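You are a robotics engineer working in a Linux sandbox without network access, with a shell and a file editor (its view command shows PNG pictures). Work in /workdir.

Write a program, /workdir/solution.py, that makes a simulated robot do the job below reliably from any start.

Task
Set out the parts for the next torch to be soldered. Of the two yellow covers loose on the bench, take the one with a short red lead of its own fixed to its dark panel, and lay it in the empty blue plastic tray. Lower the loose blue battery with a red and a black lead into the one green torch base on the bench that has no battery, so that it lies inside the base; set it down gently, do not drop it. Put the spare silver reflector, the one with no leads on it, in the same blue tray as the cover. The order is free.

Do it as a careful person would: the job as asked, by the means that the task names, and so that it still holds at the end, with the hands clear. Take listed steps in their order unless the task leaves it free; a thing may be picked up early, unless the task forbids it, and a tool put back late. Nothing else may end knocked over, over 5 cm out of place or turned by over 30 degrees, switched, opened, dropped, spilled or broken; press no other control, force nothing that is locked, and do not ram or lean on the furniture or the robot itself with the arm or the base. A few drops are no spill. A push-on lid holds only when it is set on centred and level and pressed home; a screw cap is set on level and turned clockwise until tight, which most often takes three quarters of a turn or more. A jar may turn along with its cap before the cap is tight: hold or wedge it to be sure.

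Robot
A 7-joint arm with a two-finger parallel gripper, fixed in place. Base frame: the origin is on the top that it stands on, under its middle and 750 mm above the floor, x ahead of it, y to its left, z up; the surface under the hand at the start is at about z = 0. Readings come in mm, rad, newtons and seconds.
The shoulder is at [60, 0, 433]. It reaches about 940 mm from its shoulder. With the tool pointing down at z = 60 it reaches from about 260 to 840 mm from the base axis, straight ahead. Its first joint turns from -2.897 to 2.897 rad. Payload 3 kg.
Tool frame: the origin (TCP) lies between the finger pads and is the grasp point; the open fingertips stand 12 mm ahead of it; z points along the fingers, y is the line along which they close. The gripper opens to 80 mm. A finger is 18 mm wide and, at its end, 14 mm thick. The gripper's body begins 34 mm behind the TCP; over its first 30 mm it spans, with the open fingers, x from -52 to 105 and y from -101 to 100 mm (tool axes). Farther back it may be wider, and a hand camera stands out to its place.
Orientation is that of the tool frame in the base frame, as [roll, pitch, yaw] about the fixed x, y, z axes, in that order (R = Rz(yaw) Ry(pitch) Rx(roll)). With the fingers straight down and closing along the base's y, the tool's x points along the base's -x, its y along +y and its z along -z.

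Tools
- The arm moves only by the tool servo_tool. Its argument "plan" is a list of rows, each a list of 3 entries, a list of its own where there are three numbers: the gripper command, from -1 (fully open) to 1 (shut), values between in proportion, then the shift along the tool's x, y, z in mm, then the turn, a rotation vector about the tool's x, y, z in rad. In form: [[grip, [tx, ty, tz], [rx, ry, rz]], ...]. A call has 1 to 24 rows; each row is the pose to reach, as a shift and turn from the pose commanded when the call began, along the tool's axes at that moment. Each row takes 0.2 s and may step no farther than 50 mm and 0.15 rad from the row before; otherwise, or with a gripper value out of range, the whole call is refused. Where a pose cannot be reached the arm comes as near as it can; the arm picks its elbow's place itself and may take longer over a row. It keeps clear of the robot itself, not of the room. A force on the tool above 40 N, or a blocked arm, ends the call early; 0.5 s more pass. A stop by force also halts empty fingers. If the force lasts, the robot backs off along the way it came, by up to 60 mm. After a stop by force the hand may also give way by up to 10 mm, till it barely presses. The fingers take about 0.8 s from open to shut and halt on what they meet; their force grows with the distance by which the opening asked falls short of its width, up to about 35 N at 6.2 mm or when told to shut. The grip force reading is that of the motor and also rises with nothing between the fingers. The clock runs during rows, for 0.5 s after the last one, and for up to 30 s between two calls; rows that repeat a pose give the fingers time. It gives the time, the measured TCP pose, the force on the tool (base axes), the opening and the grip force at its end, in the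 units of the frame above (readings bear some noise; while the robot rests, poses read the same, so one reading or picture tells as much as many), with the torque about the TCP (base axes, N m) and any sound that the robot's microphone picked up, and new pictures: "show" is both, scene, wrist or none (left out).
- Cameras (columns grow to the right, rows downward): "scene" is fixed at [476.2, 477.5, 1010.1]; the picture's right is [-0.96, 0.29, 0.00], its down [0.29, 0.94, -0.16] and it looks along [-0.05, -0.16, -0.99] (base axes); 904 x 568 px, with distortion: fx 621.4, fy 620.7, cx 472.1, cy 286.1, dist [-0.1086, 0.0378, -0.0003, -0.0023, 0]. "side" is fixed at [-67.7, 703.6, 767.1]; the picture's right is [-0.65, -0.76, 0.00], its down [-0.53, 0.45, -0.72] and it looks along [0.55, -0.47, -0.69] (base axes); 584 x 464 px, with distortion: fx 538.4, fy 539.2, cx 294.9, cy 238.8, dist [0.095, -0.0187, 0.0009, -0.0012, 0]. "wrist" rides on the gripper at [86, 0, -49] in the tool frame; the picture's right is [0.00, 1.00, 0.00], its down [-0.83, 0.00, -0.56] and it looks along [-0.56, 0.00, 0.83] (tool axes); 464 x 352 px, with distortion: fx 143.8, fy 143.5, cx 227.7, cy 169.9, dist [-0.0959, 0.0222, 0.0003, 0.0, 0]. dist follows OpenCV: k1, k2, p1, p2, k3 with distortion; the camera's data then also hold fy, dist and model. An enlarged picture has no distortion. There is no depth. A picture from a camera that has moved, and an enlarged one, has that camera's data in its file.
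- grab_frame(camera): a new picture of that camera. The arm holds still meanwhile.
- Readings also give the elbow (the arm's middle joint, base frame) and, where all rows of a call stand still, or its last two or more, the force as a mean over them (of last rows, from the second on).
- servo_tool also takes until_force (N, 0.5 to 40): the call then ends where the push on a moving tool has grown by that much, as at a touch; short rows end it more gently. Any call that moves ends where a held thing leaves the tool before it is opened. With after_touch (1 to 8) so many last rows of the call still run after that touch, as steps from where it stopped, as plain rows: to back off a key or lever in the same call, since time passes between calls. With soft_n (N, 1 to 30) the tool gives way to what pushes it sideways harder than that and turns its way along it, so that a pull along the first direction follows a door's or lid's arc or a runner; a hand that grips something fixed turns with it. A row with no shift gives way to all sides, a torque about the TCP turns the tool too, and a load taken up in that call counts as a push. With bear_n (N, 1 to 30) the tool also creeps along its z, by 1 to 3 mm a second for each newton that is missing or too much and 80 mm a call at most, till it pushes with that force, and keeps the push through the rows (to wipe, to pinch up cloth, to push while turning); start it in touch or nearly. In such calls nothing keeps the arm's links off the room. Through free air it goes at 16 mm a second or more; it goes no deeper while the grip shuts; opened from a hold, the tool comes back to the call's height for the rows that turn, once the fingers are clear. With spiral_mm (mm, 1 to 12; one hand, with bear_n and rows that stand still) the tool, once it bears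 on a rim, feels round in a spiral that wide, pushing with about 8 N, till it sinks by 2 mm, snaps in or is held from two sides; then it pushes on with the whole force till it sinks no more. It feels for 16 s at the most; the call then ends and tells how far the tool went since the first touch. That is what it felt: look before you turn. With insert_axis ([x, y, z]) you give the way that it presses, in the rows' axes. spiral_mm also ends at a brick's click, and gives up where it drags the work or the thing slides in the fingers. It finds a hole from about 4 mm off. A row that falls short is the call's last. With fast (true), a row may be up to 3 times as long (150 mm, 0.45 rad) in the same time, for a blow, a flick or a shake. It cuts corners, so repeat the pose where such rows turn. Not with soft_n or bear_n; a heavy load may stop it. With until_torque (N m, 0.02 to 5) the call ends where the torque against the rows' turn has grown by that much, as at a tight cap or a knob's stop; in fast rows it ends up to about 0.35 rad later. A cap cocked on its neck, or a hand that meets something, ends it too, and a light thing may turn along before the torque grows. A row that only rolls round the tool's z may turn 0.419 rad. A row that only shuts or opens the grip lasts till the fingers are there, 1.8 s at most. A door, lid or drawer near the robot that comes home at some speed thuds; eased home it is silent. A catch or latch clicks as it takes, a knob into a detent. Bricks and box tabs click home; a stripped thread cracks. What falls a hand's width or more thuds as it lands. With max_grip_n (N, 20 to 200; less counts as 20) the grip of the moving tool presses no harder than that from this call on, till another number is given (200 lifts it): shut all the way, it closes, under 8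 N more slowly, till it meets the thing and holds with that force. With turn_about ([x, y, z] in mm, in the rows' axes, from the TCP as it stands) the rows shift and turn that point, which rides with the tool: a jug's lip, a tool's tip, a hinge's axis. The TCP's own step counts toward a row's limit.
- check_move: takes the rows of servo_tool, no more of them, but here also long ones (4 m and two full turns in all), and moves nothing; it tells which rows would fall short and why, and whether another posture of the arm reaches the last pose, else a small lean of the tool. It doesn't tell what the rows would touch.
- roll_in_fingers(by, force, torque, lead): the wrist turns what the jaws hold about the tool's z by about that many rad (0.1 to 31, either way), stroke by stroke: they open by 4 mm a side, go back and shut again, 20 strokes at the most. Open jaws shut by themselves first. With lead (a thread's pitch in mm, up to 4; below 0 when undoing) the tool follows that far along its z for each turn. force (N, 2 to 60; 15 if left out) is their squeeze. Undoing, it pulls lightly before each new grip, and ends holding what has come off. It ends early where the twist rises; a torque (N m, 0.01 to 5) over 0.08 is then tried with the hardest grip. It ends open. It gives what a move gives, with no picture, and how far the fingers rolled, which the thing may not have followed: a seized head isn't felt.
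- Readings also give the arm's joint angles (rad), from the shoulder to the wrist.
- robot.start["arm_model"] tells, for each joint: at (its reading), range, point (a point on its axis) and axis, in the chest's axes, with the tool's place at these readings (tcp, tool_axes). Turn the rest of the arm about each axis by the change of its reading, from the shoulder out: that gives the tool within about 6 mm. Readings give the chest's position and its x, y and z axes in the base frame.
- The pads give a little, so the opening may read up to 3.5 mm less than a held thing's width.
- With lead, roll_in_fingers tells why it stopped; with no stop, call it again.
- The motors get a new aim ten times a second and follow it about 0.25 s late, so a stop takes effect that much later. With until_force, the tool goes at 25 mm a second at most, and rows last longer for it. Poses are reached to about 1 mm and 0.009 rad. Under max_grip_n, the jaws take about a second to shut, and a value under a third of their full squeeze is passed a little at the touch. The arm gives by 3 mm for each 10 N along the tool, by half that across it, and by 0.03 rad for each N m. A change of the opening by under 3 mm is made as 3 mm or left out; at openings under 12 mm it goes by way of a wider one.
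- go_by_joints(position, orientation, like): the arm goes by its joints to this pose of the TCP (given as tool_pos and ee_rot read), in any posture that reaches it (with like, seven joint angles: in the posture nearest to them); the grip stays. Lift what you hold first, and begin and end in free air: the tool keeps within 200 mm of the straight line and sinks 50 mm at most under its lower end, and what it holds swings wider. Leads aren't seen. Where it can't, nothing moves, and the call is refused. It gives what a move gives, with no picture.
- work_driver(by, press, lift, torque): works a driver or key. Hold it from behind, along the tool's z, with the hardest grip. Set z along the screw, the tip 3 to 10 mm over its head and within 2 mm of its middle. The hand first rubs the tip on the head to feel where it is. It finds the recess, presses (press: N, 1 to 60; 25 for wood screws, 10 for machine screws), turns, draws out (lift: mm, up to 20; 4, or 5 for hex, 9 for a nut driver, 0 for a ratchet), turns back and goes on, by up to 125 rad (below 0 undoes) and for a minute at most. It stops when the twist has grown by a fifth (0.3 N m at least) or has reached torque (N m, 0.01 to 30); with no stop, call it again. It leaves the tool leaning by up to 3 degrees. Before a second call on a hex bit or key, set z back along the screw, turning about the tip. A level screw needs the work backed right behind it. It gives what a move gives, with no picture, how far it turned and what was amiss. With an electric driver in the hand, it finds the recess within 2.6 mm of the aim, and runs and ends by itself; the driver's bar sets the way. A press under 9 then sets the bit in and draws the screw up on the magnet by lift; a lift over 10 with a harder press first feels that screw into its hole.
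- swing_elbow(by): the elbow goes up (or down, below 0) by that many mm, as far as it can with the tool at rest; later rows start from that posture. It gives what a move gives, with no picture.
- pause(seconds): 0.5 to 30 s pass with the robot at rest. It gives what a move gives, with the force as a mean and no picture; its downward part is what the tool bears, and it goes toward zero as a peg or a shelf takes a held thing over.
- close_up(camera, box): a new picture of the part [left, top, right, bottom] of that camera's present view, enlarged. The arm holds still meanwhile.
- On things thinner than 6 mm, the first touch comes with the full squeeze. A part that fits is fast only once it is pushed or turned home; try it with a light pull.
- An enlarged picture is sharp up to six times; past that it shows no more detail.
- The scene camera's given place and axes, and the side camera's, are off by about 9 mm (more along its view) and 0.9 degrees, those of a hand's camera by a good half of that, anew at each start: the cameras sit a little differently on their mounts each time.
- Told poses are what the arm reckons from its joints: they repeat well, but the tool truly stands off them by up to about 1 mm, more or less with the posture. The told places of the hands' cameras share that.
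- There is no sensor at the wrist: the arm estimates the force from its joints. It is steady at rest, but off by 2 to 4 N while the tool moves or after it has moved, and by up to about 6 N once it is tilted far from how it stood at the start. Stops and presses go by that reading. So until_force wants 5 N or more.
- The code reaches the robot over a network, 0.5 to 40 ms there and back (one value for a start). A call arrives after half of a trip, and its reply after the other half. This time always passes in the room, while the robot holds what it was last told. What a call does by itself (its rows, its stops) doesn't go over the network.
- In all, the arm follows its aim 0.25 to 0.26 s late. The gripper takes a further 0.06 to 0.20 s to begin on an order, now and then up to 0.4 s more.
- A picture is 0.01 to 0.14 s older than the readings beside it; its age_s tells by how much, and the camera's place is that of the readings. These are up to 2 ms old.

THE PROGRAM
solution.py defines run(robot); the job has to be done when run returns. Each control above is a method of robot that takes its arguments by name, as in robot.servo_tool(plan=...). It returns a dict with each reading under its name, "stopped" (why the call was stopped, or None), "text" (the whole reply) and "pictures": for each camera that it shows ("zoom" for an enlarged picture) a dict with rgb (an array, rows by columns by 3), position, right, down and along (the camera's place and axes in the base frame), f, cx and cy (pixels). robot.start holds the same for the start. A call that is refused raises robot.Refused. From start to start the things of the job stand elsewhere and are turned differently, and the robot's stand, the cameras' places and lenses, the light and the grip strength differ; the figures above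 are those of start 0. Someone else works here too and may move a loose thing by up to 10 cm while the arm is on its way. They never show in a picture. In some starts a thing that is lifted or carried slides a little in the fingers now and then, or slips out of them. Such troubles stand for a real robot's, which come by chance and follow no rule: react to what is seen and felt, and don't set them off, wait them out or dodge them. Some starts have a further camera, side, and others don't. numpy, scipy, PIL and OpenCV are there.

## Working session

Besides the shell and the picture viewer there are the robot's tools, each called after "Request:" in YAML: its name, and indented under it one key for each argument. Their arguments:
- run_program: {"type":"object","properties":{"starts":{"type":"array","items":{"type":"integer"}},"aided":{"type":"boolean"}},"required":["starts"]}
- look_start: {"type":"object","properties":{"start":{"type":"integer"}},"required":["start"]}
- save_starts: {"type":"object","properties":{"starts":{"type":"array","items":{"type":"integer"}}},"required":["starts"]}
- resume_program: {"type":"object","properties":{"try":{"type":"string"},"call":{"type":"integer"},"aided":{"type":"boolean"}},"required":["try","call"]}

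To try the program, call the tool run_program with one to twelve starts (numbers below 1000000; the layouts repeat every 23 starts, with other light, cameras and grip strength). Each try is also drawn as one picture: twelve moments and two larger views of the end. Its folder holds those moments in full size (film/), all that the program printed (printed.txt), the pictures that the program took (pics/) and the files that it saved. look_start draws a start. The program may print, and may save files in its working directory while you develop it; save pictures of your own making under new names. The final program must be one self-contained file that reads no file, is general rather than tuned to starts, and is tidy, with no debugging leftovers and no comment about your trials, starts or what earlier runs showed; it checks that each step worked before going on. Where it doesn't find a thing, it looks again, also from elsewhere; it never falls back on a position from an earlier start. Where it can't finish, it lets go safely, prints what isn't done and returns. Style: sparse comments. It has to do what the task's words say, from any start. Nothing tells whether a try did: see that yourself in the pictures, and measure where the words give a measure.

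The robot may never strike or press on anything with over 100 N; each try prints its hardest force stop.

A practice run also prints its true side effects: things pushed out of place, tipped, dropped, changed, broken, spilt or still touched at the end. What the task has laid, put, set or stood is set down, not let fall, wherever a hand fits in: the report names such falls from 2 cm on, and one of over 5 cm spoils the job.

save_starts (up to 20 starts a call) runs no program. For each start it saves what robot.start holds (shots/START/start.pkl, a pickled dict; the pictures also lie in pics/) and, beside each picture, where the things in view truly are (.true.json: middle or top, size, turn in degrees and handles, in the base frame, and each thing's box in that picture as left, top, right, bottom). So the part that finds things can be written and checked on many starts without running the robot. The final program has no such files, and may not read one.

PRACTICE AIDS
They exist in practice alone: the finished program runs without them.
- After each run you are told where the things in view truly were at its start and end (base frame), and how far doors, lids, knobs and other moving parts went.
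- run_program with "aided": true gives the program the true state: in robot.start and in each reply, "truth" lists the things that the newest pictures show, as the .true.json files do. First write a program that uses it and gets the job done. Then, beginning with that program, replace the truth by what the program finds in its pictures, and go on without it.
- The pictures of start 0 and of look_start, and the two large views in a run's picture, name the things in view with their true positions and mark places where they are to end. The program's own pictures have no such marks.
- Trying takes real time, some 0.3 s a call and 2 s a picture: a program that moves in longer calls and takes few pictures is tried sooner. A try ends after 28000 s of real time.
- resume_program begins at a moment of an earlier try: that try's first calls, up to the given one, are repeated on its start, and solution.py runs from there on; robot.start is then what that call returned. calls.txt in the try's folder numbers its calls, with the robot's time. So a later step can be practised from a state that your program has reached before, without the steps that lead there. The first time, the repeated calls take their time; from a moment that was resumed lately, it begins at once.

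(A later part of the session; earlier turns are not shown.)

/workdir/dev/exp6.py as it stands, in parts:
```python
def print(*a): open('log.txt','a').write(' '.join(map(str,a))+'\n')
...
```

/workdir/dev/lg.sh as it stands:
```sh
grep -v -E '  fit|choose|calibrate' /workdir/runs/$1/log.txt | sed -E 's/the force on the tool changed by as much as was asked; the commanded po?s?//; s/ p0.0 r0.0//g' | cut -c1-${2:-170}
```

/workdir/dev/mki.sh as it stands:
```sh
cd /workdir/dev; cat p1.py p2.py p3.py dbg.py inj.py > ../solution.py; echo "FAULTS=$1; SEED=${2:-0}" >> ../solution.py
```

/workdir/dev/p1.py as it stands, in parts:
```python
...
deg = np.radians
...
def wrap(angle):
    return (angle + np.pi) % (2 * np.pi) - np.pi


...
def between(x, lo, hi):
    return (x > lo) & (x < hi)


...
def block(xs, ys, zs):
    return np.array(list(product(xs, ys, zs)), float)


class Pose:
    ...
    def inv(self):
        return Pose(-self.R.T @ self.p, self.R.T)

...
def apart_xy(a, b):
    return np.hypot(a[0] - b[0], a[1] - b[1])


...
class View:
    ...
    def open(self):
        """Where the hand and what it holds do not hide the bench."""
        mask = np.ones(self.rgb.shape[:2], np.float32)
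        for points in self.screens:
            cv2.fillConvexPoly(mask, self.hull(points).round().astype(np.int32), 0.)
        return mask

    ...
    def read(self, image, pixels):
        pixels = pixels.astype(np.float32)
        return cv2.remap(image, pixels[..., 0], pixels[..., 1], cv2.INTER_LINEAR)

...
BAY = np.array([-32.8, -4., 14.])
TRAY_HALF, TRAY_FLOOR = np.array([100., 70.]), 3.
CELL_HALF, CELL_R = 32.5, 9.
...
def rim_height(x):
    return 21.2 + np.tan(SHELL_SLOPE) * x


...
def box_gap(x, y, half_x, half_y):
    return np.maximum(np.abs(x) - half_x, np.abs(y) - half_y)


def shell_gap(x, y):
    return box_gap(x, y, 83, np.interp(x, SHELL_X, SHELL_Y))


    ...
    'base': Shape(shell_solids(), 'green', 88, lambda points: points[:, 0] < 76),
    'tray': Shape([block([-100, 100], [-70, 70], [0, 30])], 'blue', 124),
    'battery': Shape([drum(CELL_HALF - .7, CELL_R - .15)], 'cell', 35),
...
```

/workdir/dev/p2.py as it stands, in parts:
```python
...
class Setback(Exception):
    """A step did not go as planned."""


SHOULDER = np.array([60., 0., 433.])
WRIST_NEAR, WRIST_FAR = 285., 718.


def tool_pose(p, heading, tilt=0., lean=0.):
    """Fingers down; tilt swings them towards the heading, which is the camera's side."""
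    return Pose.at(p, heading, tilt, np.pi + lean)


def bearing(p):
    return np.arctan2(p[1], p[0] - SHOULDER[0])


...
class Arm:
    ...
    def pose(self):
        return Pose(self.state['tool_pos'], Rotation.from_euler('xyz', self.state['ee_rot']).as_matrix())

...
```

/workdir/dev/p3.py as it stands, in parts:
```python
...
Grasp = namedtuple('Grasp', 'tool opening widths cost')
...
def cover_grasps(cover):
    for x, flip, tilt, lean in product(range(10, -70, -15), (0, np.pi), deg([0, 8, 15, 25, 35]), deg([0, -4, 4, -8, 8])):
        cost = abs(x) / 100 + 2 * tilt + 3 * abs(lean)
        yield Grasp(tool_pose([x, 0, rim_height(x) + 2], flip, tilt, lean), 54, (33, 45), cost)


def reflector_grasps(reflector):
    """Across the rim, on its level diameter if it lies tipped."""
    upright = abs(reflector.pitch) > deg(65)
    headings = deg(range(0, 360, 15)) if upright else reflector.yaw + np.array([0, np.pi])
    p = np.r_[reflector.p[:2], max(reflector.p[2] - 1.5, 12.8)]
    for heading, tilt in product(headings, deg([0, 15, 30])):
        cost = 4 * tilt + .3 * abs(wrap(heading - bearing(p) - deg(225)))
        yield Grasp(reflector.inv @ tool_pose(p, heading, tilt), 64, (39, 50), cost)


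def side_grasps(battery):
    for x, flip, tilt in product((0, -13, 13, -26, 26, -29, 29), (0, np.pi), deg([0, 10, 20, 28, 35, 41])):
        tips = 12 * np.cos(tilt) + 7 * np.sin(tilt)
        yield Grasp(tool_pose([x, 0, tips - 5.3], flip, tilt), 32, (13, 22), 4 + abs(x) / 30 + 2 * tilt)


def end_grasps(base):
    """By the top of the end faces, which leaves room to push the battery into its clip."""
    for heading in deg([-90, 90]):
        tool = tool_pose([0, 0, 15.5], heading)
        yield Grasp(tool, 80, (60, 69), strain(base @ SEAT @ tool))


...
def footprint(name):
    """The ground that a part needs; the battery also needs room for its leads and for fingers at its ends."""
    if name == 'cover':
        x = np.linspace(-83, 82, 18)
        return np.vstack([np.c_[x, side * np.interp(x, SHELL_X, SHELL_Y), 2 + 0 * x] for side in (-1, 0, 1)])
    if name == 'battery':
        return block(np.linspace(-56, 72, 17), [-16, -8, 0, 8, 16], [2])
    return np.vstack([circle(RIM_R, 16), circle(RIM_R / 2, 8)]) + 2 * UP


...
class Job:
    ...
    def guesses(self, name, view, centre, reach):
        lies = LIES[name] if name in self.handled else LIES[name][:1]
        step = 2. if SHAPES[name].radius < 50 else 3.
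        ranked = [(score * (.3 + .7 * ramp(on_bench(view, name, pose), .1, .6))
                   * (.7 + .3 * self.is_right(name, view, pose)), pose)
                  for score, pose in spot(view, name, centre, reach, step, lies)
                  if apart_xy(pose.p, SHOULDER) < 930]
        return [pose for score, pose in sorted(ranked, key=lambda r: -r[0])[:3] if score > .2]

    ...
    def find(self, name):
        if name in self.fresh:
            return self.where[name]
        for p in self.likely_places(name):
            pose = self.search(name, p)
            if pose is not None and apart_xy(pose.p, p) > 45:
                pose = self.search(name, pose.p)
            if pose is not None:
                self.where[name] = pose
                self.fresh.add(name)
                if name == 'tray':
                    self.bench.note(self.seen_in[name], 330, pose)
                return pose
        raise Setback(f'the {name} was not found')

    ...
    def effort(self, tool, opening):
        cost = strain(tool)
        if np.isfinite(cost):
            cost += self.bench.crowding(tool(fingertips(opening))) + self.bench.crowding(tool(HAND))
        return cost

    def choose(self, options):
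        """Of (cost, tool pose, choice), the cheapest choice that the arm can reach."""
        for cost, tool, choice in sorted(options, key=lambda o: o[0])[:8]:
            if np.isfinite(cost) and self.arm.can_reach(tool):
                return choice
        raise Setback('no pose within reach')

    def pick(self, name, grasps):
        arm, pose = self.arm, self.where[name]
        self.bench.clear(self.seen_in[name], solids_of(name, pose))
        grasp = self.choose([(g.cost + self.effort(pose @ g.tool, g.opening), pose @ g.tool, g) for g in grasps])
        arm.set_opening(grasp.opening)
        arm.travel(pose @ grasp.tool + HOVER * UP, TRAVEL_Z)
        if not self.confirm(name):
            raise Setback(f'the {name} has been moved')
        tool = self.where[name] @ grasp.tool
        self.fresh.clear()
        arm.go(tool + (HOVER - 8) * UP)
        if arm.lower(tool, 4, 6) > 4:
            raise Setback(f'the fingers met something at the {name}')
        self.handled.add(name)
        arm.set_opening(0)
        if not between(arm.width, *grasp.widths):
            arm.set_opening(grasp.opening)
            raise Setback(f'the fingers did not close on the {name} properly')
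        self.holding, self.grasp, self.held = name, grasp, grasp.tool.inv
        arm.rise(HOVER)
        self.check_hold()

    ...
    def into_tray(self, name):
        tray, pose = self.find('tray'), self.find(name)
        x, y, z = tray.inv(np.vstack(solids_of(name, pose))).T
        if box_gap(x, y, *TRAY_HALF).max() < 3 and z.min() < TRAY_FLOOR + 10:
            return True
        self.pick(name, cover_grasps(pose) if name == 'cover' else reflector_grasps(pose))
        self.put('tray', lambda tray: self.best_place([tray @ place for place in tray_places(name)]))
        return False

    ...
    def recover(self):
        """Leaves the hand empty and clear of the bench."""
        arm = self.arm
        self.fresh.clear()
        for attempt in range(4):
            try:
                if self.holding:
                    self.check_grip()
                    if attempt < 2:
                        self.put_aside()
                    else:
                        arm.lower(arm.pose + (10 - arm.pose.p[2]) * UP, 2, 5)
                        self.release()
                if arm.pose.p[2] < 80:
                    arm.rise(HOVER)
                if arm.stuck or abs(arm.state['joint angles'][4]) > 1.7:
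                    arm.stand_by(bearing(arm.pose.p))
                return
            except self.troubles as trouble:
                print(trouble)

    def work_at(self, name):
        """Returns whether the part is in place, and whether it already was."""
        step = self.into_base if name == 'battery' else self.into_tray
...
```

```bash
cd /workdir; sh dev/lg.sh 024_start61 220 | sed -n '1,62p'
```

```text
  6   9.1  look_over [270.6, 396.9, 0.0] -> . [0.6, 0.5, 0.5, 2.1, -0.3, 0.8, 0.2]
  7   9.1  examine tray <264.6 393.9 0.0 y115.0> -> <264.6 394.2 0.0 y115.8> | None true [264.0, 394.0, 15.0] 26.00 0
  9  13.5  look_over [756.6, 381.9, 0.0] -> . [0.4, 1.1, 0.4, 1.0, -0.7, 1.1, -1.4]
 10  13.5  examine cover <759.6 381.9 0.0 y-10.0> -> None | None true [654.0, 587.0, 10.0] -5.00 175
 11  13.5  examine cover <873.6 369.9 0.0 y180.0> -> None | None true [654.0, 587.0, 10.0] -5.00 175
 12  13.5  examine cover <813.6 426.9 0.0 y-90.0> -> None | None true [654.0, 587.0, 10.0] -5.00 175
 14  16.5  look_over [654.6, 585.9, 0.0] -> . [0.7, 1.2, 0.4, 0.9, -0.8, 1.1, -1.7]
 15  16.5  examine cover <654.6 588.9 0.0 y0.0> -> <653.9 587.8 0.0 y-5.4 p-0.0 r-0.0> | None true [654.0, 587.0, 10.0] -5.00 175
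 15  16.5    options ((7.13 [307.1, 8.0, 8.0] 804.46) (7.46 [308.0, 25.0, 8.0] 813.60))
 19  20.2  confirm cover -> True | <653.9 587.6 0.0 y-5.5 p-0.0 r-0.0> true [654.0, 587.0, 10.0] -5.00 175
 21  23.6  lower <604.1 592.3 19.7 y-5.5 p8.0 r-172.0> 4 6 -> 0.50 [0.5, 2.1, -1.0] 54.10 [0.6, 1.6, 0.5, 0.7, -0.7, 0.8, -2.0]
 24  26.2  check_hold -> None slide [-1.1, 0.0, 0.4] [-1.2, -0.9, 0.3] w 38.30 z 59.90
 24  26.2    options ((0.01 [227.1, 9.0, 9.2] 462.21) (0.33 [229.9, 9.0, 9.2] 487.62))
 28  31.7  INJECT slip at <305.9 490.6 87.8 y-49.4 p8.6 r-171.2>
 28  31.7 !! a move was stopped: INJECTED slip
 28  31.7 !! the cover slipped out
 31  35.4  look_over [264.6, 394.2, 0.0] -> . [0.8, 0.4, 0.5, 2.3, -0.6, 0.7, -0.4]
 32  35.4  examine tray <264.6 394.2 0.0 y115.0> -> <263.8 394.0 0.0 y115.9> | <264.6 394.2 0.0 y115.8> true [264.0, 394.0, 15.0] 26.00 0
 34  37.4  look_over [338.2, 453.5, 68.0] -> . [0.8, 0.6, 0.4, 2.0, -0.6, 0.9, -0.5]
 35  37.4  examine cover <338.2 462.5 0.0 y-60.0> -> <337.1 462.3 0.0 y-61.5 p-0.0 r-0.0> | <338.2 453.5 68.0 y-49.6 p-0.4 r-0.4> true [337.0, 462.0, 9.0] -62.00 176
 35  37.4    options ((0.35 [236.3, -0.0, -0.0] 557.63) (0.50 [235.0, -0.0, -0.0] 566.09))
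 39  41.1  confirm cover -> True | <337.6 462.8 0.0 y-61.6 p-0.0 r0.0> true [337.0, 462.0, 9.0] -62.00 176
 41  44.8  lower <320.9 493.6 20.8 y-61.6 p-0.0 r-180.0> 4 6 -> -0.25 [-0.6, 0.7, 0.3] 54.10 [0.7, 0.9, 0.3, 2.0, -0.7, 0.3, -0.5]
 44  51.8  check_hold -> None slide [-1.3, -0.9, -1.7] [-5.8, -0.8, -0.8] w 42.90 z 60.00
 44  51.8    options ((0.45 [230.2, 0.7, 5.8] 476.03) (0.48 [227.5, 0.7, 5.8] 450.12))
 47  53.7  check_hold -> None slide [-0.5, -0.1, -2.2] [-8.2, -0.3, -1.1] w 42.90 z 62.20
 48  53.7  confirm tray -> False | <263.8 394.0 0.0 y115.9> true [209.0, 336.0, 46.0] 24.00 7
 50  56.2  look_over [263.8, 394.0, 0.0] -> . [0.9, 0.3, 0.5, 2.5, -0.4, 0.7, -0.1]
 55  61.5  look_over [-167.4, 474.9, 0.0] -> . [1.9, 0.6, 0.5, 2.0, -0.4, 0.9, 0.1]
 56  63.6 !! a move ended off its goal
 57  63.6   options ((5.61 [150.7, 0.2, 8.2] 479.30) (5.64 [150.7, 0.2, 8.2] 479.30))
 59  67.3 TEXT heard: click
 59  67.3 !! a move ended off its goal
 60  67.3   options ((6.39 [326.6, 0.2, 8.2] 393.26) (7.42 [150.8, 0.2, 8.2] 455.31))
 61  67.3  check would fall short: row 2, 3, 4, 5, 6, 7, 8, 9 (row 2: the arm would meet the robot's body; short by 5.0 mm and 0.175 rad; no clear posture reaches the last pose from here; it does with the tool turned by 
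 64  69.7 check_hold -> None slide [0.1, 0.1, -1.8] [-7.4, -4.8, -1.4] w 42.60 z 57.90
 67  72.2   stop stopped in row 4:  [-270.0, 315.0, 41.4] [1.7, -0.6, 0.7] 42.60
 68  73.7   stop stopped in row 5:  [-270.1, 316.6, 33.1] [1.7, -0.4, 4.8] 42.90
 69  75.0   stop stopped in row 3:  [-270.0, 317.1, 29.7] [2.0, -0.9, 4.3] 43.20
 70  76.3   stop stopped in row 3:  [-269.9, 317.1, 29.2] [0.6, -0.8, 5.8] 43.20
 70  76.3  lower <-270.0 315.6 25.9 y-73.3 p4.7 r-172.5> 4 6 -> 3.31 [0.6, -0.8, 5.8] 43.20 [1.6, 0.9, 0.6, 2.2, -1.2, 0.6, 1.3]
 71  78.1   stop stopped in row 7:  [-269.4, 317.7, 27.9] [2.6, -1.9, 4.4] 43.20
 71  78.1  lower <-270.0 315.6 9.9 y-73.3 p4.7 r-172.5> 1 5 -> 18.01 [2.6, -1.9, 4.4] 43.20 [1.6, 0.9, 0.6, 2.2, -1.2, 0.6, 1.3]
 74  82.8 set_down <-257.2 281.3 0.0 y-71.6> -> None
 79  91.7  look_over [263.8, 394.0, 0.0] -> . [0.7, 0.5, 0.3, 2.2, -0.0, 0.7, 0.4]
 85  99.0  look_over [420.6, 119.8, 0.0] -> . [-0.0, 0.4, 0.3, 2.4, -0.2, 0.7, 0.1]
 87 101.5  look_over [619.9, 186.0, 0.0] -> . [0.1, 0.9, 0.2, 1.5, -0.2, 1.1, 0.1]
 89 105.7  look_over [819.2, 252.2, 0.0] -> . [0.3, 1.2, 0.4, 1.0, -0.7, 1.1, -1.4]
 92 110.6  look_over [357.9, 235.9, 0.0] -> . [0.2, 0.2, 0.6, 2.7, -0.9, 0.5, -0.6]
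 94 113.1  look_over [522.5, 366.3, 0.0] -> . [0.4, 0.7, 0.5, 1.8, -0.7, 0.9, -0.7]
 96 115.3  look_over [687.2, 496.6, 0.0] -> . [0.6, 1.2, 0.5, 1.0, -0.8, 1.1, -1.4]
 99 120.7  look_over [259.3, 323.6, 0.0] -> . [0.8, 0.2, 0.3, 2.7, -0.8, 0.5, -0.6]
101 123.1  look_over [369.4, 502.4, 0.0] -> . [0.9, 0.7, 0.3, 1.9, -0.6, 0.8, -0.7]
103 125.4  look_over [479.5, 681.2, 0.0] -> . [1.0, 1.1, 0.3, 1.0, -0.6, 1.1, -1.4]
103 125.4 !! the tray was not found
105 128.6  look_over [263.8, 394.0, 0.0] -> . [0.9, 0.3, 0.4, 2.5, -0.9, 0.5, -0.9]
111 136.1  look_over [420.6, 119.8, 0.0] -> . [0.0, 0.4, 0.3, 2.4, -0.2, 0.7, 0.1]
113 138.6  look_over [619.9, 186.0, 0.0] -> . [0.1, 0.8, 0.3, 1.5, -0.2, 1.1, 0.1]
115 142.8  look_over [819.2, 252.2, 0.0] -> . [0.3, 1.2, 0.4, 1.0, -0.7, 1.1, -1.4]
118 147.7  look_over [357.9, 235.9, 0.0] -> . [0.3, 0.2, 0.6, 2.6, -0.9, 0.5, -0.6]
120 150.2  look_over [522.5, 366.3, 0.0] -> . [0.4, 0.7, 0.5, 1.8, -0.7, 0.9, -0.7]
122 152.4  look_over [687.2, 496.6, 0.0] -> . [0.5, 1.2, 0.5, 1.0, -0.8, 1.1, -1.4]
```

View /workdir/runs/024_start61/film.png

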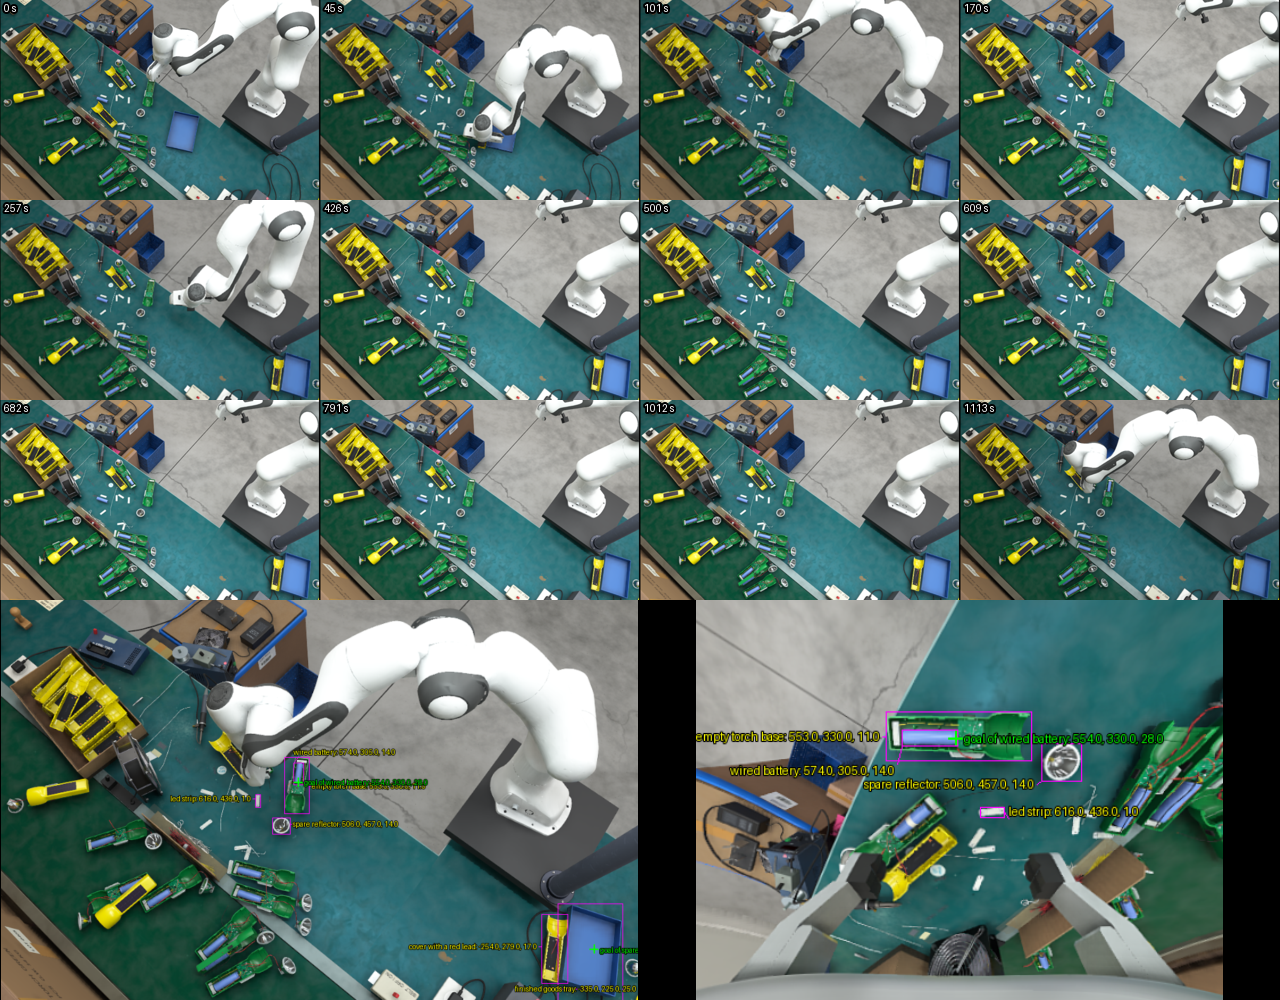

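```bash
cd /workdir; sh dev/lg.sh 024_start62 200 | grep -v -E 'look_over|  stop' | sed -n '8,85p' | cut -c1-190; echo ......; sh dev/lg.sh 024_start61 200 | grep -v -E 'look_over' | awk '$1>=752' | cut -c1-190 | head -50
```

```text
 20  22.4   check would fall short: row 8 (row 8: the arm would meet the robot's body; short by 11.0 mm and 0.0 rad; no clear posture reaches the last pose from here; it does with the tool t
 24  27.2  INJECT slip at <441.4 429.2 90.1 y-54.2 p0.0 r-170.4>
 24  27.2 !! a move was stopped: INJECTED slip
 24  27.2 !! the cover slipped out
 28  31.7  examine tray <224.7 309.7 0.0 y70.0> -> <223.4 309.9 0.0 y70.0> | <224.7 309.7 0.0 y70.0> true [224.0, 309.0, 15.0] 160.00 0
 31  34.7  examine cover <442.5 439.6 0.0 y-50.0> -> <437.1 440.8 23.2 y-53.4 p-3.2 r-4.9> | <436.5 436.6 67.1 y-54.5 p-0.3 r-2.1> true [438.0, 439.0, 34.0] -53.00 173
 31  34.7    options ((0.10 [258.3, -3.2, -4.9] 579.67) (0.31 [258.3, -3.2, -8.9] 579.67))
 35  38.6  confirm cover -> True | <436.0 439.2 26.4 y-53.8 p-0.6 r-9.6> true [438.0, 439.0, 34.0] -53.00 173
 37  42.1  lower <445.3 433.3 49.8 y-53.8 p-0.6 r170.4> 4 6 -> -0.03 [0.5, -0.1, 1.4] 53.50 [0.5, 0.9, 0.3, 1.9, -0.4, 0.6, -1.1]
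 40  45.3  check_hold -> None slide [-0.8, -1.5, 1.2] [3.1, -0.0, -0.6] w 38.60 z 89.80
 40  45.3    options ((0.75 [190.2, 0.1, -3.1] 342.40) (1.19 [184.5, 0.1, -3.1] 337.68))
 43  48.3  check_hold -> None slide [-0.1, -1.4, 1.6] [2.9, -0.1, -0.6] w 38.60 z 68.70
 44  48.3  confirm tray -> True | <223.8 309.9 0.0 y70.0> true [224.0, 309.0, 15.0] 160.00 0
 46  51.3   lower <236.1 294.8 38.5 y-110.6 p0.1 r177.1> 4 6 -> -0.11 [-0.5, 0.1, 0.3] 38.60 [0.9, 0.6, 0.1, 2.7, -0.1, -0.2, -0.2]
 48  55.6   lower <236.1 294.8 22.5 y-110.6 p0.1 r177.1> 1 5 -> 5.49 [-1.4, 0.1, 1.0] 38.60 [0.9, 0.7, 0.1, 2.7, -0.1, -0.2, -0.2]
 50  58.2  set_down <239.8 304.1 3.0 y-110.0> -> None
 50  58.2 into_tray cover -> False
 54  61.5  examine tray <223.8 309.9 0.0 y70.0> -> <224.7 309.7 0.0 y70.0> | <223.8 309.9 0.0 y70.0> true [224.0, 309.0, 15.0] 160.00 0
 56  61.5  examine cover <239.6 305.1 0.0 y-110.0> -> <237.8 306.8 0.2 y-110.1 p-1.5 r-6.4> | <239.6 305.1 2.5 y-109.9 p-0.2 r-0.3> true [239.0, 304.0, 12.0] -110.00 176
 56  61.5 into_tray cover -> True
 59  64.9  examine reflector <481.7 348.3 26.6 y0.0 p90.0 r0.0> -> <481.7 349.7 26.6 y145.9 p90.0 r-145.9> | None true [481.0, 349.0, 14.0] -32.00 0
 59  64.9    options ((0.03 [230.3, -0.0, -0.0] 547.83) (0.05 [215.3, -0.0, -0.0] 547.83))
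 63  68.7  confirm reflector -> True | <481.4 349.6 26.6 y4.7 p90.0 r-4.7> true [481.0, 349.0, 14.0] -32.00 0
 65  72.2  lower <481.4 349.6 25.1 y-90.0 p0.0 r180.0> 4 6 -> 0.10 [-0.2, -0.7, 0.8] 64.00 [0.6, 0.8, 0.1, 2.1, -0.3, 0.3, -0.7]
 68  75.5  check_hold -> None slide [0.8, -0.2, 1.1] [0.6, 0.1, -0.0] w 44.60 z 65.30
 68  75.5    options ((1.85 [257.1, -0.1, -0.6] 327.62) (1.90 [272.1, -0.1, -0.6] 327.40))
 69  75.5   check would fall short: row 5 (row 5: the arm would meet the robot's body; short by 32.0 mm and 0.0 rad; no clear posture reaches the last pose from here; it does with the tool t
 70  75.5   check would fall short: row 5 (row 5: the arm would meet the robot's body; short by 35.0 mm and 0.0 rad; no clear posture reaches the last pose from here; it does with the tool t
 74  79.4  INJECT slip at <449.5 357.0 70.2 y-83.0 p-0.2 r-179.8>
 74  79.4 !! a move was stopped: INJECTED slip
 74  79.4 !! the reflector slipped out
 79  85.0  examine tray <224.7 309.7 0.0 y70.0> -> <223.8 309.9 0.0 y70.0> | <224.7 309.7 0.0 y70.0> true [224.0, 309.0, 15.0] 160.00 0
 82  88.0  examine reflector <471.8 378.2 20.5 y45.0 p27.0 r0.0> -> <471.8 379.7 20.5 y44.3 p27.0 r0.0> | <449.8 356.2 70.6 y-167.6 p89.2 r174.7> true [464.0, 371.0, 15.0] -46.00 61
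 82  88.0    options ((0.23 [181.6, -0.0, -0.0] 560.07) (1.27 [181.6, 15.0, -0.0] 560.07))
 86  92.3  confirm reflector -> True | <471.9 379.5 20.5 y44.4 p27.0 r-0.0> true [464.0, 371.0, 15.0] -46.00 61
 88  95.8  lower <471.9 379.5 19.0 y-135.6 p-0.0 r-180.0> 4 6 -> 0.40 [0.0, -0.7, 0.2] 63.70 [0.7, 0.9, 0.0, 2.0, -0.1, 0.3, 0.0]
 91  98.9  check_hold -> None slide [0.2, -0.5, 1.4] [-1.6, 2.4, 3.2] w 44.60 z 59.40
 91  98.9    options ((7.79 [274.9, -2.3, 1.7] 386.93) (8.38 [275.1, -2.3, 1.7] 346.95))
 94 103.7  check_hold -> None slide [4.3, -2.2, 0.1] [-3.0, 1.5, 6.1] w 44.60 z 63.70
 95 103.7  confirm tray -> True | <223.5 310.0 0.0 y70.1> true [224.0, 309.0, 15.0] 160.00 0
 97 106.7   lower <198.5 358.9 32.1 y-13.8 p-1.3 r-176.9> 4 6 -> 0.41 [-0.9, 0.0, 1.1] 44.60 [1.2, 0.7, -0.2, 2.5, -1.0, -0.2, -0.8]
 99 111.2   lower <198.5 358.9 16.1 y-13.8 p-1.3 r-176.9> 1 5 -> 5.31 [-1.1, -0.7, 1.6] 44.60 [1.3, 0.8, -0.2, 2.5, -1.0, -0.2, -0.8]
101 113.8  set_down <203.2 359.9 23.5 y160.1 p27.0 r0.0> -> None
101 113.8 into_tray reflector -> False
105 117.5  examine tray <223.5 310.0 0.0 y70.0> -> <223.2 309.9 0.0 y70.0> | <223.5 310.0 0.0 y70.1> true [224.0, 309.0, 15.0] 160.00 0
108 119.3  examine reflector <313.7 474.0 26.6 y0.0 p90.0 r0.0> -> None | <203.7 360.0 22.8 y160.1 p26.8 r-0.1> true [212.0, 356.0, 17.0] 78.00 61
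109 119.3  examine reflector <203.7 358.0 20.5 y165.0 p27.0 r0.0> -> <200.6 358.8 20.5 y166.8 p27.0 r-0.0> | <203.7 360.0 22.8 y160.1 p26.8 r-0.1> true [212.0, 356.0, 17.0] 78.00 61
109 119.3 into_tray reflector -> True
112 123.8  examine base <479.7 195.3 0.0 y-150.0> -> <478.9 196.5 0.0 y-152.7 p-0.0 r-0.0> | None true [478.0, 195.0, 11.0] -153.00 4
115 127.4  examine battery <729.7 430.3 9.0 y20.0> -> <730.0 431.2 9.0 y19.1 p-0.0 r-0.0> | None true [731.0, 430.0, 9.0] 19.00 11
115 127.4    options ((6.23 [345.9, 10.0, -0.0] 768.64) (6.45 [345.9, 10.0, -0.0] 771.55))
119 132.5  confirm battery -> True | <730.2 430.5 9.0 y19.2 p0.0 r-0.0> true [731.0, 430.0, 9.0] 19.00 11
121 136.0  lower <702.9 421.0 16.7 y19.2 p10.0 r180.0> 4 6 -> -0.53 [0.0, -0.4, 2.0] 32.30 [0.3, 1.4, 0.4, 1.0, -0.7, 0.7, -2.6]
124 138.5  check_hold -> None slide [-0.0, 0.4, 0.0] [-0.2, 1.2, 0.9] w 17.20 z 56.00
125 138.5    options ((0.61 [180.9, 8.8, 0.0] 572.79) (0.61 [180.9, 8.8, 0.0] 548.79))
129 143.3  INJECT slip at <666.8 412.0 61.2 y-9.6 p9.5 r-179.8>
129 143.3 !! a move was stopped: INJECTED slip
129 143.3 !! the battery slipped out
134 148.9  examine base <478.9 196.5 0.0 y-150.0> -> <478.1 196.7 0.0 y-152.8 p-0.0 r-0.0> | <478.9 196.5 0.0 y-152.7 p-0.0 r-0.0> true [478.0, 195.0, 11.0] -153.00 4
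137 151.9  examine battery <697.2 414.8 9.0 y160.0> -> <697.1 414.1 9.0 y-16.0 p-0.0 r0.0> | <695.2 406.8 53.2 y-10.5 p0.7 r0.2> true [698.0, 413.0, 10.0] -16.00 34
137 151.9    options ((0.68 [221.0, -0.0, -0.0] 759.86) (4.90 [311.7, 10.0, 0.0] 768.45))
141 155.8  confirm battery -> True | <697.8 413.8 9.0 y-16.1 p-0.0 r0.0> true [698.0, 413.0, 10.0] -16.00 34
143 159.4  lower <697.8 413.8 24.5 y-106.1 p-0.0 r180.0> 4 6 -> 0.10 [-0.3, -0.6, 1.4] 79.90 [0.5, 1.4, 0.1, 0.9, -0.2, 0.9, -0.7]
146 162.0  check_hold -> None slide [2.3, -0.5, -0.0] [-2.4, -0.0, 1.4] w 64.40 z 65.20
149 168.9  INJECT slip at <529.9 233.0 69.2 y133.0 p0.0 r-176.6>
149 168.9 !! a move was stopped: INJECTED slip
149 168.9 !! the battery slipped out
154 174.1  examine base <478.1 193.7 0.0 y-150.0> -> <479.1 195.0 0.0 y-152.5 p-0.0 r-0.0> | <478.1 196.7 0.0 y-152.8 p-0.0 r-0.0> true [478.0, 195.0, 11.0] -153.00 4
157 175.9  examine battery <521.3 173.7 9.0 y170.0> -> <522.0 178.6 21.6 y164.7 p23.5 r1.1> | <527.3 233.7 53.8 y-138.5 p1.0 r0.1> true [521.0, 179.0, 22.0] 163.00 100
160 177.7  examine battery <522.0 176.6 9.0 y160.0> -> <522.1 178.2 25.0 y163.9 p27.1 r-0.9> | <527.3 233.7 53.8 y-138.5 p1.0 r0.1> true [521.0, 179.0, 22.0] 163.00 100
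160 177.7    options ((4.13 [232.9, -0.8, -27.1] 500.80) (8.24 [141.2, 27.1, -0.9] 477.29))
164 183.6  confirm battery -> True | <521.5 178.3 23.2 y163.8 p25.7 r-0.9> true [521.0, 179.0, 22.0] 163.00 100
166 187.1  lower <527.8 176.1 37.2 y-106.6 p-0.8 r154.3> 4 6 -> -0.46 [-0.4, -1.2, 1.5] 79.50 [0.2, 0.8, 0.1, 2.0, 0.2, 0.7, -1.2]
169 190.1  check_hold -> None slide [-1.0, -0.2, 1.2] [1.2, -0.0, 1.3] w 63.70 z 77.20
171 193.3  check_hold -> None slide [-1.1, -0.4, 1.6] [1.1, 0.0, 1.0] w 63.70 z 70.70
172 193.3  confirm base -> True | <478.3 194.6 0.0 y-152.6 p-0.0 r0.0> true [478.0, 195.0, 11.0] -153.00 4
174 196.3   lower <506.5 212.5 41.1 y-61.6 p-0.0 r177.4> 4 6 -> 0.48 [0.8, 0.2, 1.0] 63.70 [0.4, 0.7, 0.0, 2.3, -0.2, 0.2, -1.5]
175 199.2   lower <506.5 212.5 31.1 y-61.6 p-0.0 r177.4> 1 12 -> 1.08 [0.2, 0.5, 4.2] 63.70 [0.4, 0.7, 0.0, 2.2, -0.2, 0.2, -1.5]
......
752 1054.5  lower <704.3 520.7 17.6 y19.0 p28.0 r180.0> 4 6 -> -0.08 [-0.3, 1.0, -0.5] 31.70 [0.6, 1.6, 0.3, 0.7, -0.8, 0.5, -2.3]
755 1057.3  check_hold -> None slide [0.7, -0.1, -1.6] [0.2, 2.9, -0.4] w 17.20 z 57.80
756 1057.3    options ((0.68 [237.0, 25.1, -0.0] 534.92) (0.70 [236.8, 25.1, -0.0] 510.95))
760 1062.6  INJECT slip at <576.2 517.2 82.4 y-9.3 p27.0 r-179.7>
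760 1062.6 !! a move was stopped: INJECTED slip
760 1062.6 !! the battery slipped out
764 1066.5  examine base <551.6 330.2 0.0 y120.0> -> <551.7 327.4 0.0 y121.1 p0.0 r-0.0> | <551.6 327.2 0.0 y121.1 p0.0 r-0.0> true [550.0, 328.0, 11.0] 121.00 4
767 1068.9  examine battery <604.6 512.7 9.0 y170.0> -> <604.4 512.7 9.0 y-6.8 p0.0 r-0.0> | <604.6 512.7 75.1 y-8.8 p1.9 r0.2> true [604.0, 513.0, 9.0] -7.00 7
767 1068.9    options ((0.78 [219.9, 0.0, 0.0] 747.79) (4.00 [309.9, 0.0, -0.0] 747.79))
771 1073.7  confirm battery -> True | <604.4 512.5 9.0 y-6.7> true [604.0, 513.0, 9.0] -7.00 7
773 1077.2  lower <604.4 512.5 24.5 y-96.7 p-0.0 r-180.0> 4 6 -> -0.10 [-0.2, 1.1, 0.8] 79.50 [0.7, 1.3, 0.2, 1.0, -0.2, 0.8, -0.6]
776 1079.9  check_hold -> None slide [0.5, -0.3, -0.4] [-0.3, -0.0, -0.5] w 64.00 z 63.50
779 1087.4  INJECT slip at <576.1 312.2 70.2 y23.6 p0.1 r-178.4>
779 1087.4 !! a move was stopped: INJECTED slip
779 1087.4 !! the battery slipped out
784 1093.2  examine base <551.7 330.4 0.0 y120.0> -> <553.2 328.5 0.0 y120.4 p0.0 r-0.0> | <551.7 327.4 0.0 y121.1 p0.0 r-0.0> true [552.0, 329.0, 11.0] 120.00 4
786 1093.2  examine battery <576.3 299.1 9.0 y120.0> -> <573.3 302.4 22.1 y120.2 p-0.8 r0.0> | <576.3 313.1 55.1 y114.1 p1.4 r-0.1> true [573.0, 302.0, 22.0] 120.00 59
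786 1093.2     options ((0.00 [179.9, 0.0, -0.0] 595.72) (0.74 [359.9, 0.0, -0.0] 595.72))
790 1100.2   confirm base -> True | <553.1 328.6 0.0 y120.4 p0.0 r-0.0> true [552.0, 329.0, 11.0] 120.00 4
791 1102.5   lower <573.3 302.4 49.0 y-149.6 p0.0 r180.0> 4 6 -> -0.10 [-1.6, 2.1, -0.6] 0.00 [0.5, 0.8, 0.0, 1.9, -0.1, 0.4, 0.1]
792 1105.9    stop stopped in row 15: the force on the tool passed its limit at 40 N (the readings are from a [573.1, 302.4, 36.7] [-1.4, -0.3, 0.7] 0.00
793 1107.7    stop stopped in row 6:  [573.7, 302.9, 36.5] [0.5, 1.0, 0.2] 0.00
793 1107.7   lower <573.3 302.4 30.0 y-149.6 p0.0 r180.0> 1 12 -> 6.50 [0.5, 1.0, 0.2] 0.00 [0.5, 0.9, 0.0, 1.9, -0.1, 0.4, 0.1]
794 1109.1  press_home <573.3 302.4 22.1 y120.2 p-0.8 r0.0> -> True
794 1109.1 into_base battery -> False
798 1112.8  examine base <553.1 331.6 0.0 y120.0> -> <554.3 329.6 0.0 y122.0 p0.0 r-0.0> | <553.1 328.6 0.0 y120.4 p0.0 r-0.0> true [553.0, 330.0, 11.0] 122.00 4
800 1112.8  examine battery <575.3 302.4 9.0 y120.0> -> <574.2 304.5 15.4 y122.3 p5.2 r-0.1> | <573.3 302.4 22.1 y120.2 p-0.8 r0.0> true [574.0, 305.0, 14.0] 122.00 56
800 1112.8 into_base battery -> True
800 1112.8 into_base battery -> True
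800 1112.8 !! Not done: cover, reflector
```

```bash
cd /workdir; cat > dev/sub.py <<'E'
def sub(f,a,b):
    f='/workdir/dev/'+f; s=open(f).read(); assert s.count(a)==1,(f,a,s.count(a)); open(f,'w').write(s.replace(a,b))
E
cd dev; python3 - <<'E'
from sub import sub
sub('p3.py','''    for x, flip, tilt, lean in product(range(10, -70, -15), (0, np.pi), deg([0, 8, 15, 25, 35]), deg([0, -4, 4, -8, 8])):
        cost = abs(x) / 100 + 2 * tilt + 3 * abs(lean)
        yield Grasp(tool_pose([x, 0, rim_height(x) + 2], flip, tilt, lean), 54, (33, 45), cost)
''','''    """Across its body or, where only one side is free, by that side's wall."""
    for x, flip, tilt in product(range(10, -70, -15), (0, np.pi), deg([0, 8, 15, 25, 35])):
        cost = abs(x) / 100 + 2 * tilt
        for lean in deg([0, -4, 4, -8, 8]):
            yield Grasp(tool_pose([x, 0, rim_height(x) + 2], flip, tilt, lean), 54, (35, 41), cost + 3 * abs(lean))
        for y in (-19, 19):
            yield Grasp(tool_pose([x, y, rim_height(x) + 4], flip, tilt), 13, (-1, 8), 3 * cost + 14)
''')
sub('p3.py',"64, (39, 50), cost)","64, (40, 46.5), cost)")
sub('p3.py',"32, (13, 22),","32, (13, 19),")
sub('p3.py',"80, (60, 69),","80, (60, 66.5),")
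sub('p3.py',"""                  if apart_xy(pose.p, SHOULDER) < 930]""","""                  if apart_xy(pose.p, SHOULDER) < 930 and abs(wrap(bearing(pose.p) - bearing(self.middle))) < deg(50)]""")
sub('p3.py',"raise Setback(f'the {name} was not found')","raise Missing(f'the {name} was not found')")
sub('p2.py','''    """A step did not go as planned."""
''','''    """A step did not go as planned."""


class Missing(Setback):
    """A thing was looked for everywhere in vain."""
''')
sub('p3.py',"""                print(trouble)
                self.recover()
""","""                print(trouble)
                self.steps_left[name] -= 4 * isinstance(trouble, Missing)
                self.recover()
""")
sub('p3.py','''    def choose(self, options):''','''    def wall_in_way(self, name, tool, grasp):
        """How much of the fingers' way, as they close, lies in the wall of another known thing."""
        across = np.linspace(np.mean(grasp.widths) / 2, grasp.opening / 2 + 14, 7)
        points = tool(block([-9, 0, 9], np.r_[-across, across], [12, 0]))
        hits = np.zeros(len(points), bool)
        for other in {'tray', 'base', 'cover'} & set(self.where) - {name}:
            x, y, z = self.where[other].inv(points).T
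            gap, top = (box_gap(x, y, *TRAY_HALF), TRAY_TOP) if other == 'tray' else (shell_gap(x, y), rim_height(x))
            hits |= between(gap, -4.5, 1.5) & (z < top + 1)
        return min(hits.sum() / 4, 1)

    def choose(self, options):''')
sub('p3.py',"""        grasp = self.choose([(g.cost + self.effort(pose @ g.tool, g.opening), pose @ g.tool, g) for g in grasps])
""","""        grasp = self.choose([(g.cost + self.effort(tool, g.opening) + 25 * self.wall_in_way(name, tool, g), tool, g)
                             for g in grasps for tool in [pose @ g.tool]])
""")
sub('p1.py',"TRAY_HALF, TRAY_FLOOR = np.array([100., 70.]), 3.","TRAY_HALF, TRAY_FLOOR, TRAY_TOP = np.array([100., 70.]), 3., 30.")
sub('p1.py',"[-70, 70], [0, 30])]","[-70, 70], [0, TRAY_TOP])]")
sub('p3.py',"""        if box_gap(x, y, *TRAY_HALF).max() < 3 and z.min() < TRAY_FLOOR + 10:
            return True
""","""        if name == 'cover':
            propped = abs(pose.pitch) > deg(7)
        else:
            propped = 'cover' in self.where and shell_gap(*self.where['cover'].inv(pose.p)[:2]) < 0
        if box_gap(x, y, *TRAY_HALF).max() < 3 and z.min() < TRAY_FLOOR + 10 and not propped:
            return True
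""")
E
sh mki.sh "('slip cover',)"
```

```text
(no output)
```

Request:
run_program:
  starts: [61]
  aided: true

```text
start 61: the program ran to its end; ended at 191 s after 168 calls; force stops 0; side effects: none; picture: runs/025_start61/film.png
truly, at the start (base frame, mm): cover with a red lead middle [654.0, 587.0, 10.0], turned -5.0 degrees; finished goods tray middle [264.0, 394.0, 15.0], turned 26.0 degrees; wired battery middle [731.0, 530.0, 9.0], turned 19.0 degrees; empty torch base middle [550.0, 328.0, 11.0], turned 121.0 degrees; spare reflector middle [506.0, 457.0, 14.0], turned -1.0 degrees; battery clip middle [563.0, 294.0, 14.0], slid to -0.0 (shut 0.0, open 2.0); black lead middle [671.0, 357.0, 27.0], turned to -0.0 degrees (shut 0.0, open 360.0); led strip middle [616.0, 436.0, 1.0], turned -50.0 degrees; black lead middle [711.0, 345.0, 26.0], turned to -0.0 degrees (shut 0.0, open 360.0); torch base with white tape middle [722.0, 335.0, 11.0], turned -17.0 degrees; led strip middle [667.0, 446.0, 1.0], turned 5.0 degrees; reflector lead middle [760.0, 330.0, 22.0], turned to -0.0 degrees (shut 0.0, open 360.0); torch button middle [452.0, 566.0, 17.0], slid to -0.0 (shut 0.0, open 2.0); led strip middle [679.0, 470.0, 1.0], turned -47.0 degrees; reflector lead middle [780.0, 327.0, 23.0], turned to 0.1 degrees (shut 0.0, open 360.0); yellow torch cover middle [759.0, 382.0, 9.0], turned -12.0 degrees
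truly, at the end (base frame, mm): cover with a red lead middle [248.0, 387.0, 12.0], turned -64.0 degrees; finished goods tray middle [264.0, 394.0, 15.0], turned 26.0 degrees; wired battery middle [571.0, 302.0, 14.0], turned 122.0 degrees; empty torch base middle [550.0, 328.0, 11.0], turned 122.0 degrees; spare reflector middle [309.0, 372.0, 17.0], turned -65.0 degrees; red lead middle [247.0, 378.0, 14.0], turned to -1.1 degrees (shut 0.0, open 360.0); red lead middle [244.0, 392.0, 12.0], turned to -0.5 degrees (shut 0.0, open 360.0); red lead middle [250.0, 366.0, 16.0], turned to -3.2 degrees (shut 0.0, open 360.0); reflector lead middle [348.0, 576.0, 20.0], turned to 0.0 degrees (shut 0.0, open 360.0); reflector middle [323.0, 580.0, 17.0], turned to -0.0 degrees (shut 0.0, open 360.0); torch button middle [452.0, 566.0, 17.0], slid to -0.0 (shut 0.0, open 2.0); torch button middle [524.0, 329.0, 17.0], slid to -0.0 (shut 0.0, open 2.0); reflector middle [287.0, 628.0, 17.0], turned to -0.1 degrees (shut 0.0, open 360.0); green torch base middle [457.0, 591.0, 11.0], turned -156.0 degrees; green torch base middle [413.0, 640.0, 11.0], turned -160.0 degrees; led strip middle [533.0, 570.0, 1.0], turned -65.0 degrees
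truly, parts that move: battery clip slides from 0 (shut) to 2 (open) mm: -0 at the start, -0 to 1.5 on the way, 0.8 at the end; black lead turns from 0 (shut) to 360 (open) degrees: -0 at the start, -0 to -0 on the way, -0 at the end; black lead turns from 0 (shut) to 360 (open) degrees: -0 at the start, -0 to -0 on the way, -0 at the end; reflector lead turns from 0 (shut) to 360 (open) degrees: -0 at the start, -0 to -0 on the way, -0 at the end; torch button slides from 0 (shut) to 2 (open) mm: -0 at the start, -0 to -0 on the way, -0 at the end; reflector lead turns from 0 (shut) to 360 (open) degrees: 0.1 at the start, 0.1 to 0.1 on the way, 0.1 at the end; reflector lead turns from 0 (shut) to 360 (open) degrees: 0 at the start, 0 to 0 on the way, 0 at the end; reflector turns from 0 (shut) to 360 (open) degrees: -0 at the start, -0 to -0 on the way, -0 at the end
[28] a move was stopped: INJECTED slip
[28] the cover slipped out
[168] All three parts are in place.
```

```bash
cd /workdir; sh dev/lg.sh 025_start61 200 | grep -v -E 'look_over' | sed -n '11,42p' | cut -c1-190
```

```text
 28  31.8  INJECT slip at <304.8 489.3 87.3 y-49.6 p8.5 r-170.8>
 28  31.8 !! a move was stopped: INJECTED slip
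 28  31.8 !! the cover slipped out
 32  35.5  examine tray <264.5 394.0 0.0 y115.0> -> <264.0 394.0 0.0 y115.9> | <264.5 394.0 0.0 y115.8> true [264.0, 394.0, 15.0] 26.00 0
 35  37.5  examine cover <340.3 460.8 0.0 y-60.0> -> <337.9 461.5 0.0 y-60.8 p-0.0 r-0.0> | <337.3 451.8 68.3 y-49.5 p-0.3 r-0.3> true [338.0, 461.0, 9.0] -61.00 176
 35  37.5    options ((14.15 [240.8, -0.0, -0.0] 557.77) (14.30 [242.1, -0.0, -0.0] 550.60))
 39  41.4  confirm cover -> True | <337.3 461.2 0.0 y-61.0 p-0.0 r-0.0> true [338.0, 461.0, 9.0] -61.00 176
 41  45.0  lower <351.5 474.8 24.8 y-61.0 p-0.0 r180.0> 4 6 -> -0.25 [-0.1, 1.3, -0.3] 12.50 [0.6, 0.9, 0.3, 2.0, -0.7, 0.4, -0.6]
 44  47.5  check_hold -> None slide [-0.5, -4.5, 2.3] [9.7, -0.1, -0.7] w 1.30 z 64.20
 44  47.5    options ((0.03 [232.3, 0.2, -9.7] 447.84) (0.03 [234.7, 0.2, -9.7] 475.41))
 47  49.4  check_hold -> None slide [0.2, -4.3, 2.4] [10.5, -0.1, -0.7] w 1.30 z 68.00
 48  49.4  confirm tray -> True | <263.8 394.2 0.0 y115.8> true [264.0, 394.0, 15.0] 26.00 0
 50  52.4   lower <263.8 399.8 37.1 y-64.9 p0.2 r169.5> 4 6 -> 0.19 [-0.8, 0.1, -0.5] 1.30 [0.5, 0.8, 0.4, 2.3, -0.6, 0.4, -0.5]
 51  55.8    stop stopped in row 14:  [263.8, 400.3, 26.7] [-0.6, 0.2, 1.8] 1.30
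 52  57.3    stop stopped in row 4:  [263.8, 400.3, 26.9] [-0.8, 0.0, -0.5] 1.30
 52  57.3   lower <263.8 399.8 21.1 y-64.9 p0.2 r169.5> 1 5 -> 5.79 [-0.8, 0.0, -0.5] 1.30 [0.6, 0.8, 0.4, 2.3, -0.6, 0.3, -0.5]
 54  59.9  set_down <248.5 386.8 3.0 y-64.2> -> None
 54  59.9 into_tray cover -> False
 58  63.6  examine tray <263.8 394.2 0.0 y115.0> -> <264.3 394.1 0.0 y115.7> | <263.8 394.2 0.0 y115.8> true [264.0, 394.0, 15.0] 26.00 0
 60  63.6  examine cover <248.5 387.4 0.0 y-60.0> -> <251.1 387.7 4.3 y-63.6 p-0.1 r8.1> | <248.5 387.4 2.7 y-64.1 p-0.2 r0.2> true [248.0, 387.0, 12.0] -64.00 176
 60  63.6 into_tray cover -> True
 63  67.0  examine reflector <507.6 456.9 26.6 y0.0 p90.0 r0.0> -> <506.5 456.9 26.6 y45.5 p90.0 r-45.5> | None true [506.0, 457.0, 14.0] -1.00 0
 63  67.0    options ((0.00 [224.3, 0.0, -0.0] 638.83) (0.08 [239.3, 0.0, -0.0] 638.83))
 67  70.3  confirm reflector -> True | <506.7 456.8 26.6 y95.6 p90.0 r-95.6> true [506.0, 457.0, 14.0] -1.00 0
 69  73.7  lower <506.7 456.8 25.1 y-90.0 p0.0 r-180.0> 4 6 -> 0.60 [-0.4, 0.0, -0.3] 64.00 [0.5, 1.0, 0.3, 1.7, -0.5, 0.5, -0.4]
 72  76.8  check_hold -> None slide [0.9, -0.4, 0.8] [0.3, 0.3, -0.0] w 44.60 z 66.00
 72  76.8    options ((0.26 [149.6, -0.3, -0.3] 447.69) (0.27 [147.4, -0.3, -0.3] 458.15))
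 75  80.0  check_hold -> None slide [0.3, -0.5, 0.5] [0.2, -0.1, -0.0] w 44.60 z 67.40
 76  80.0  confirm tray -> True | <264.7 394.0 0.0 y115.8> true [264.0, 394.0, 15.0] 26.00 0
 78  83.1   lower <309.2 371.6 38.6 y-154.2 p0.1 r179.8> 4 6 -> -0.11 [0.1, 0.8, -1.0] 44.60 [0.9, 0.7, 0.0, 2.4, -0.3, 0.0, 0.7]
 79  86.2    stop stopped in row 13:  [309.2, 371.8, 27.9] [1.0, 2.0, 0.0] 44.60
 80  87.5    stop stopped in row 4:  [309.5, 372.3, 27.9] [1.0, 1.3, 0.1] 44.60
```

```bash
cd /workdir
sh dev/mki.sh "('move',)"
```

```text
(no output)
```

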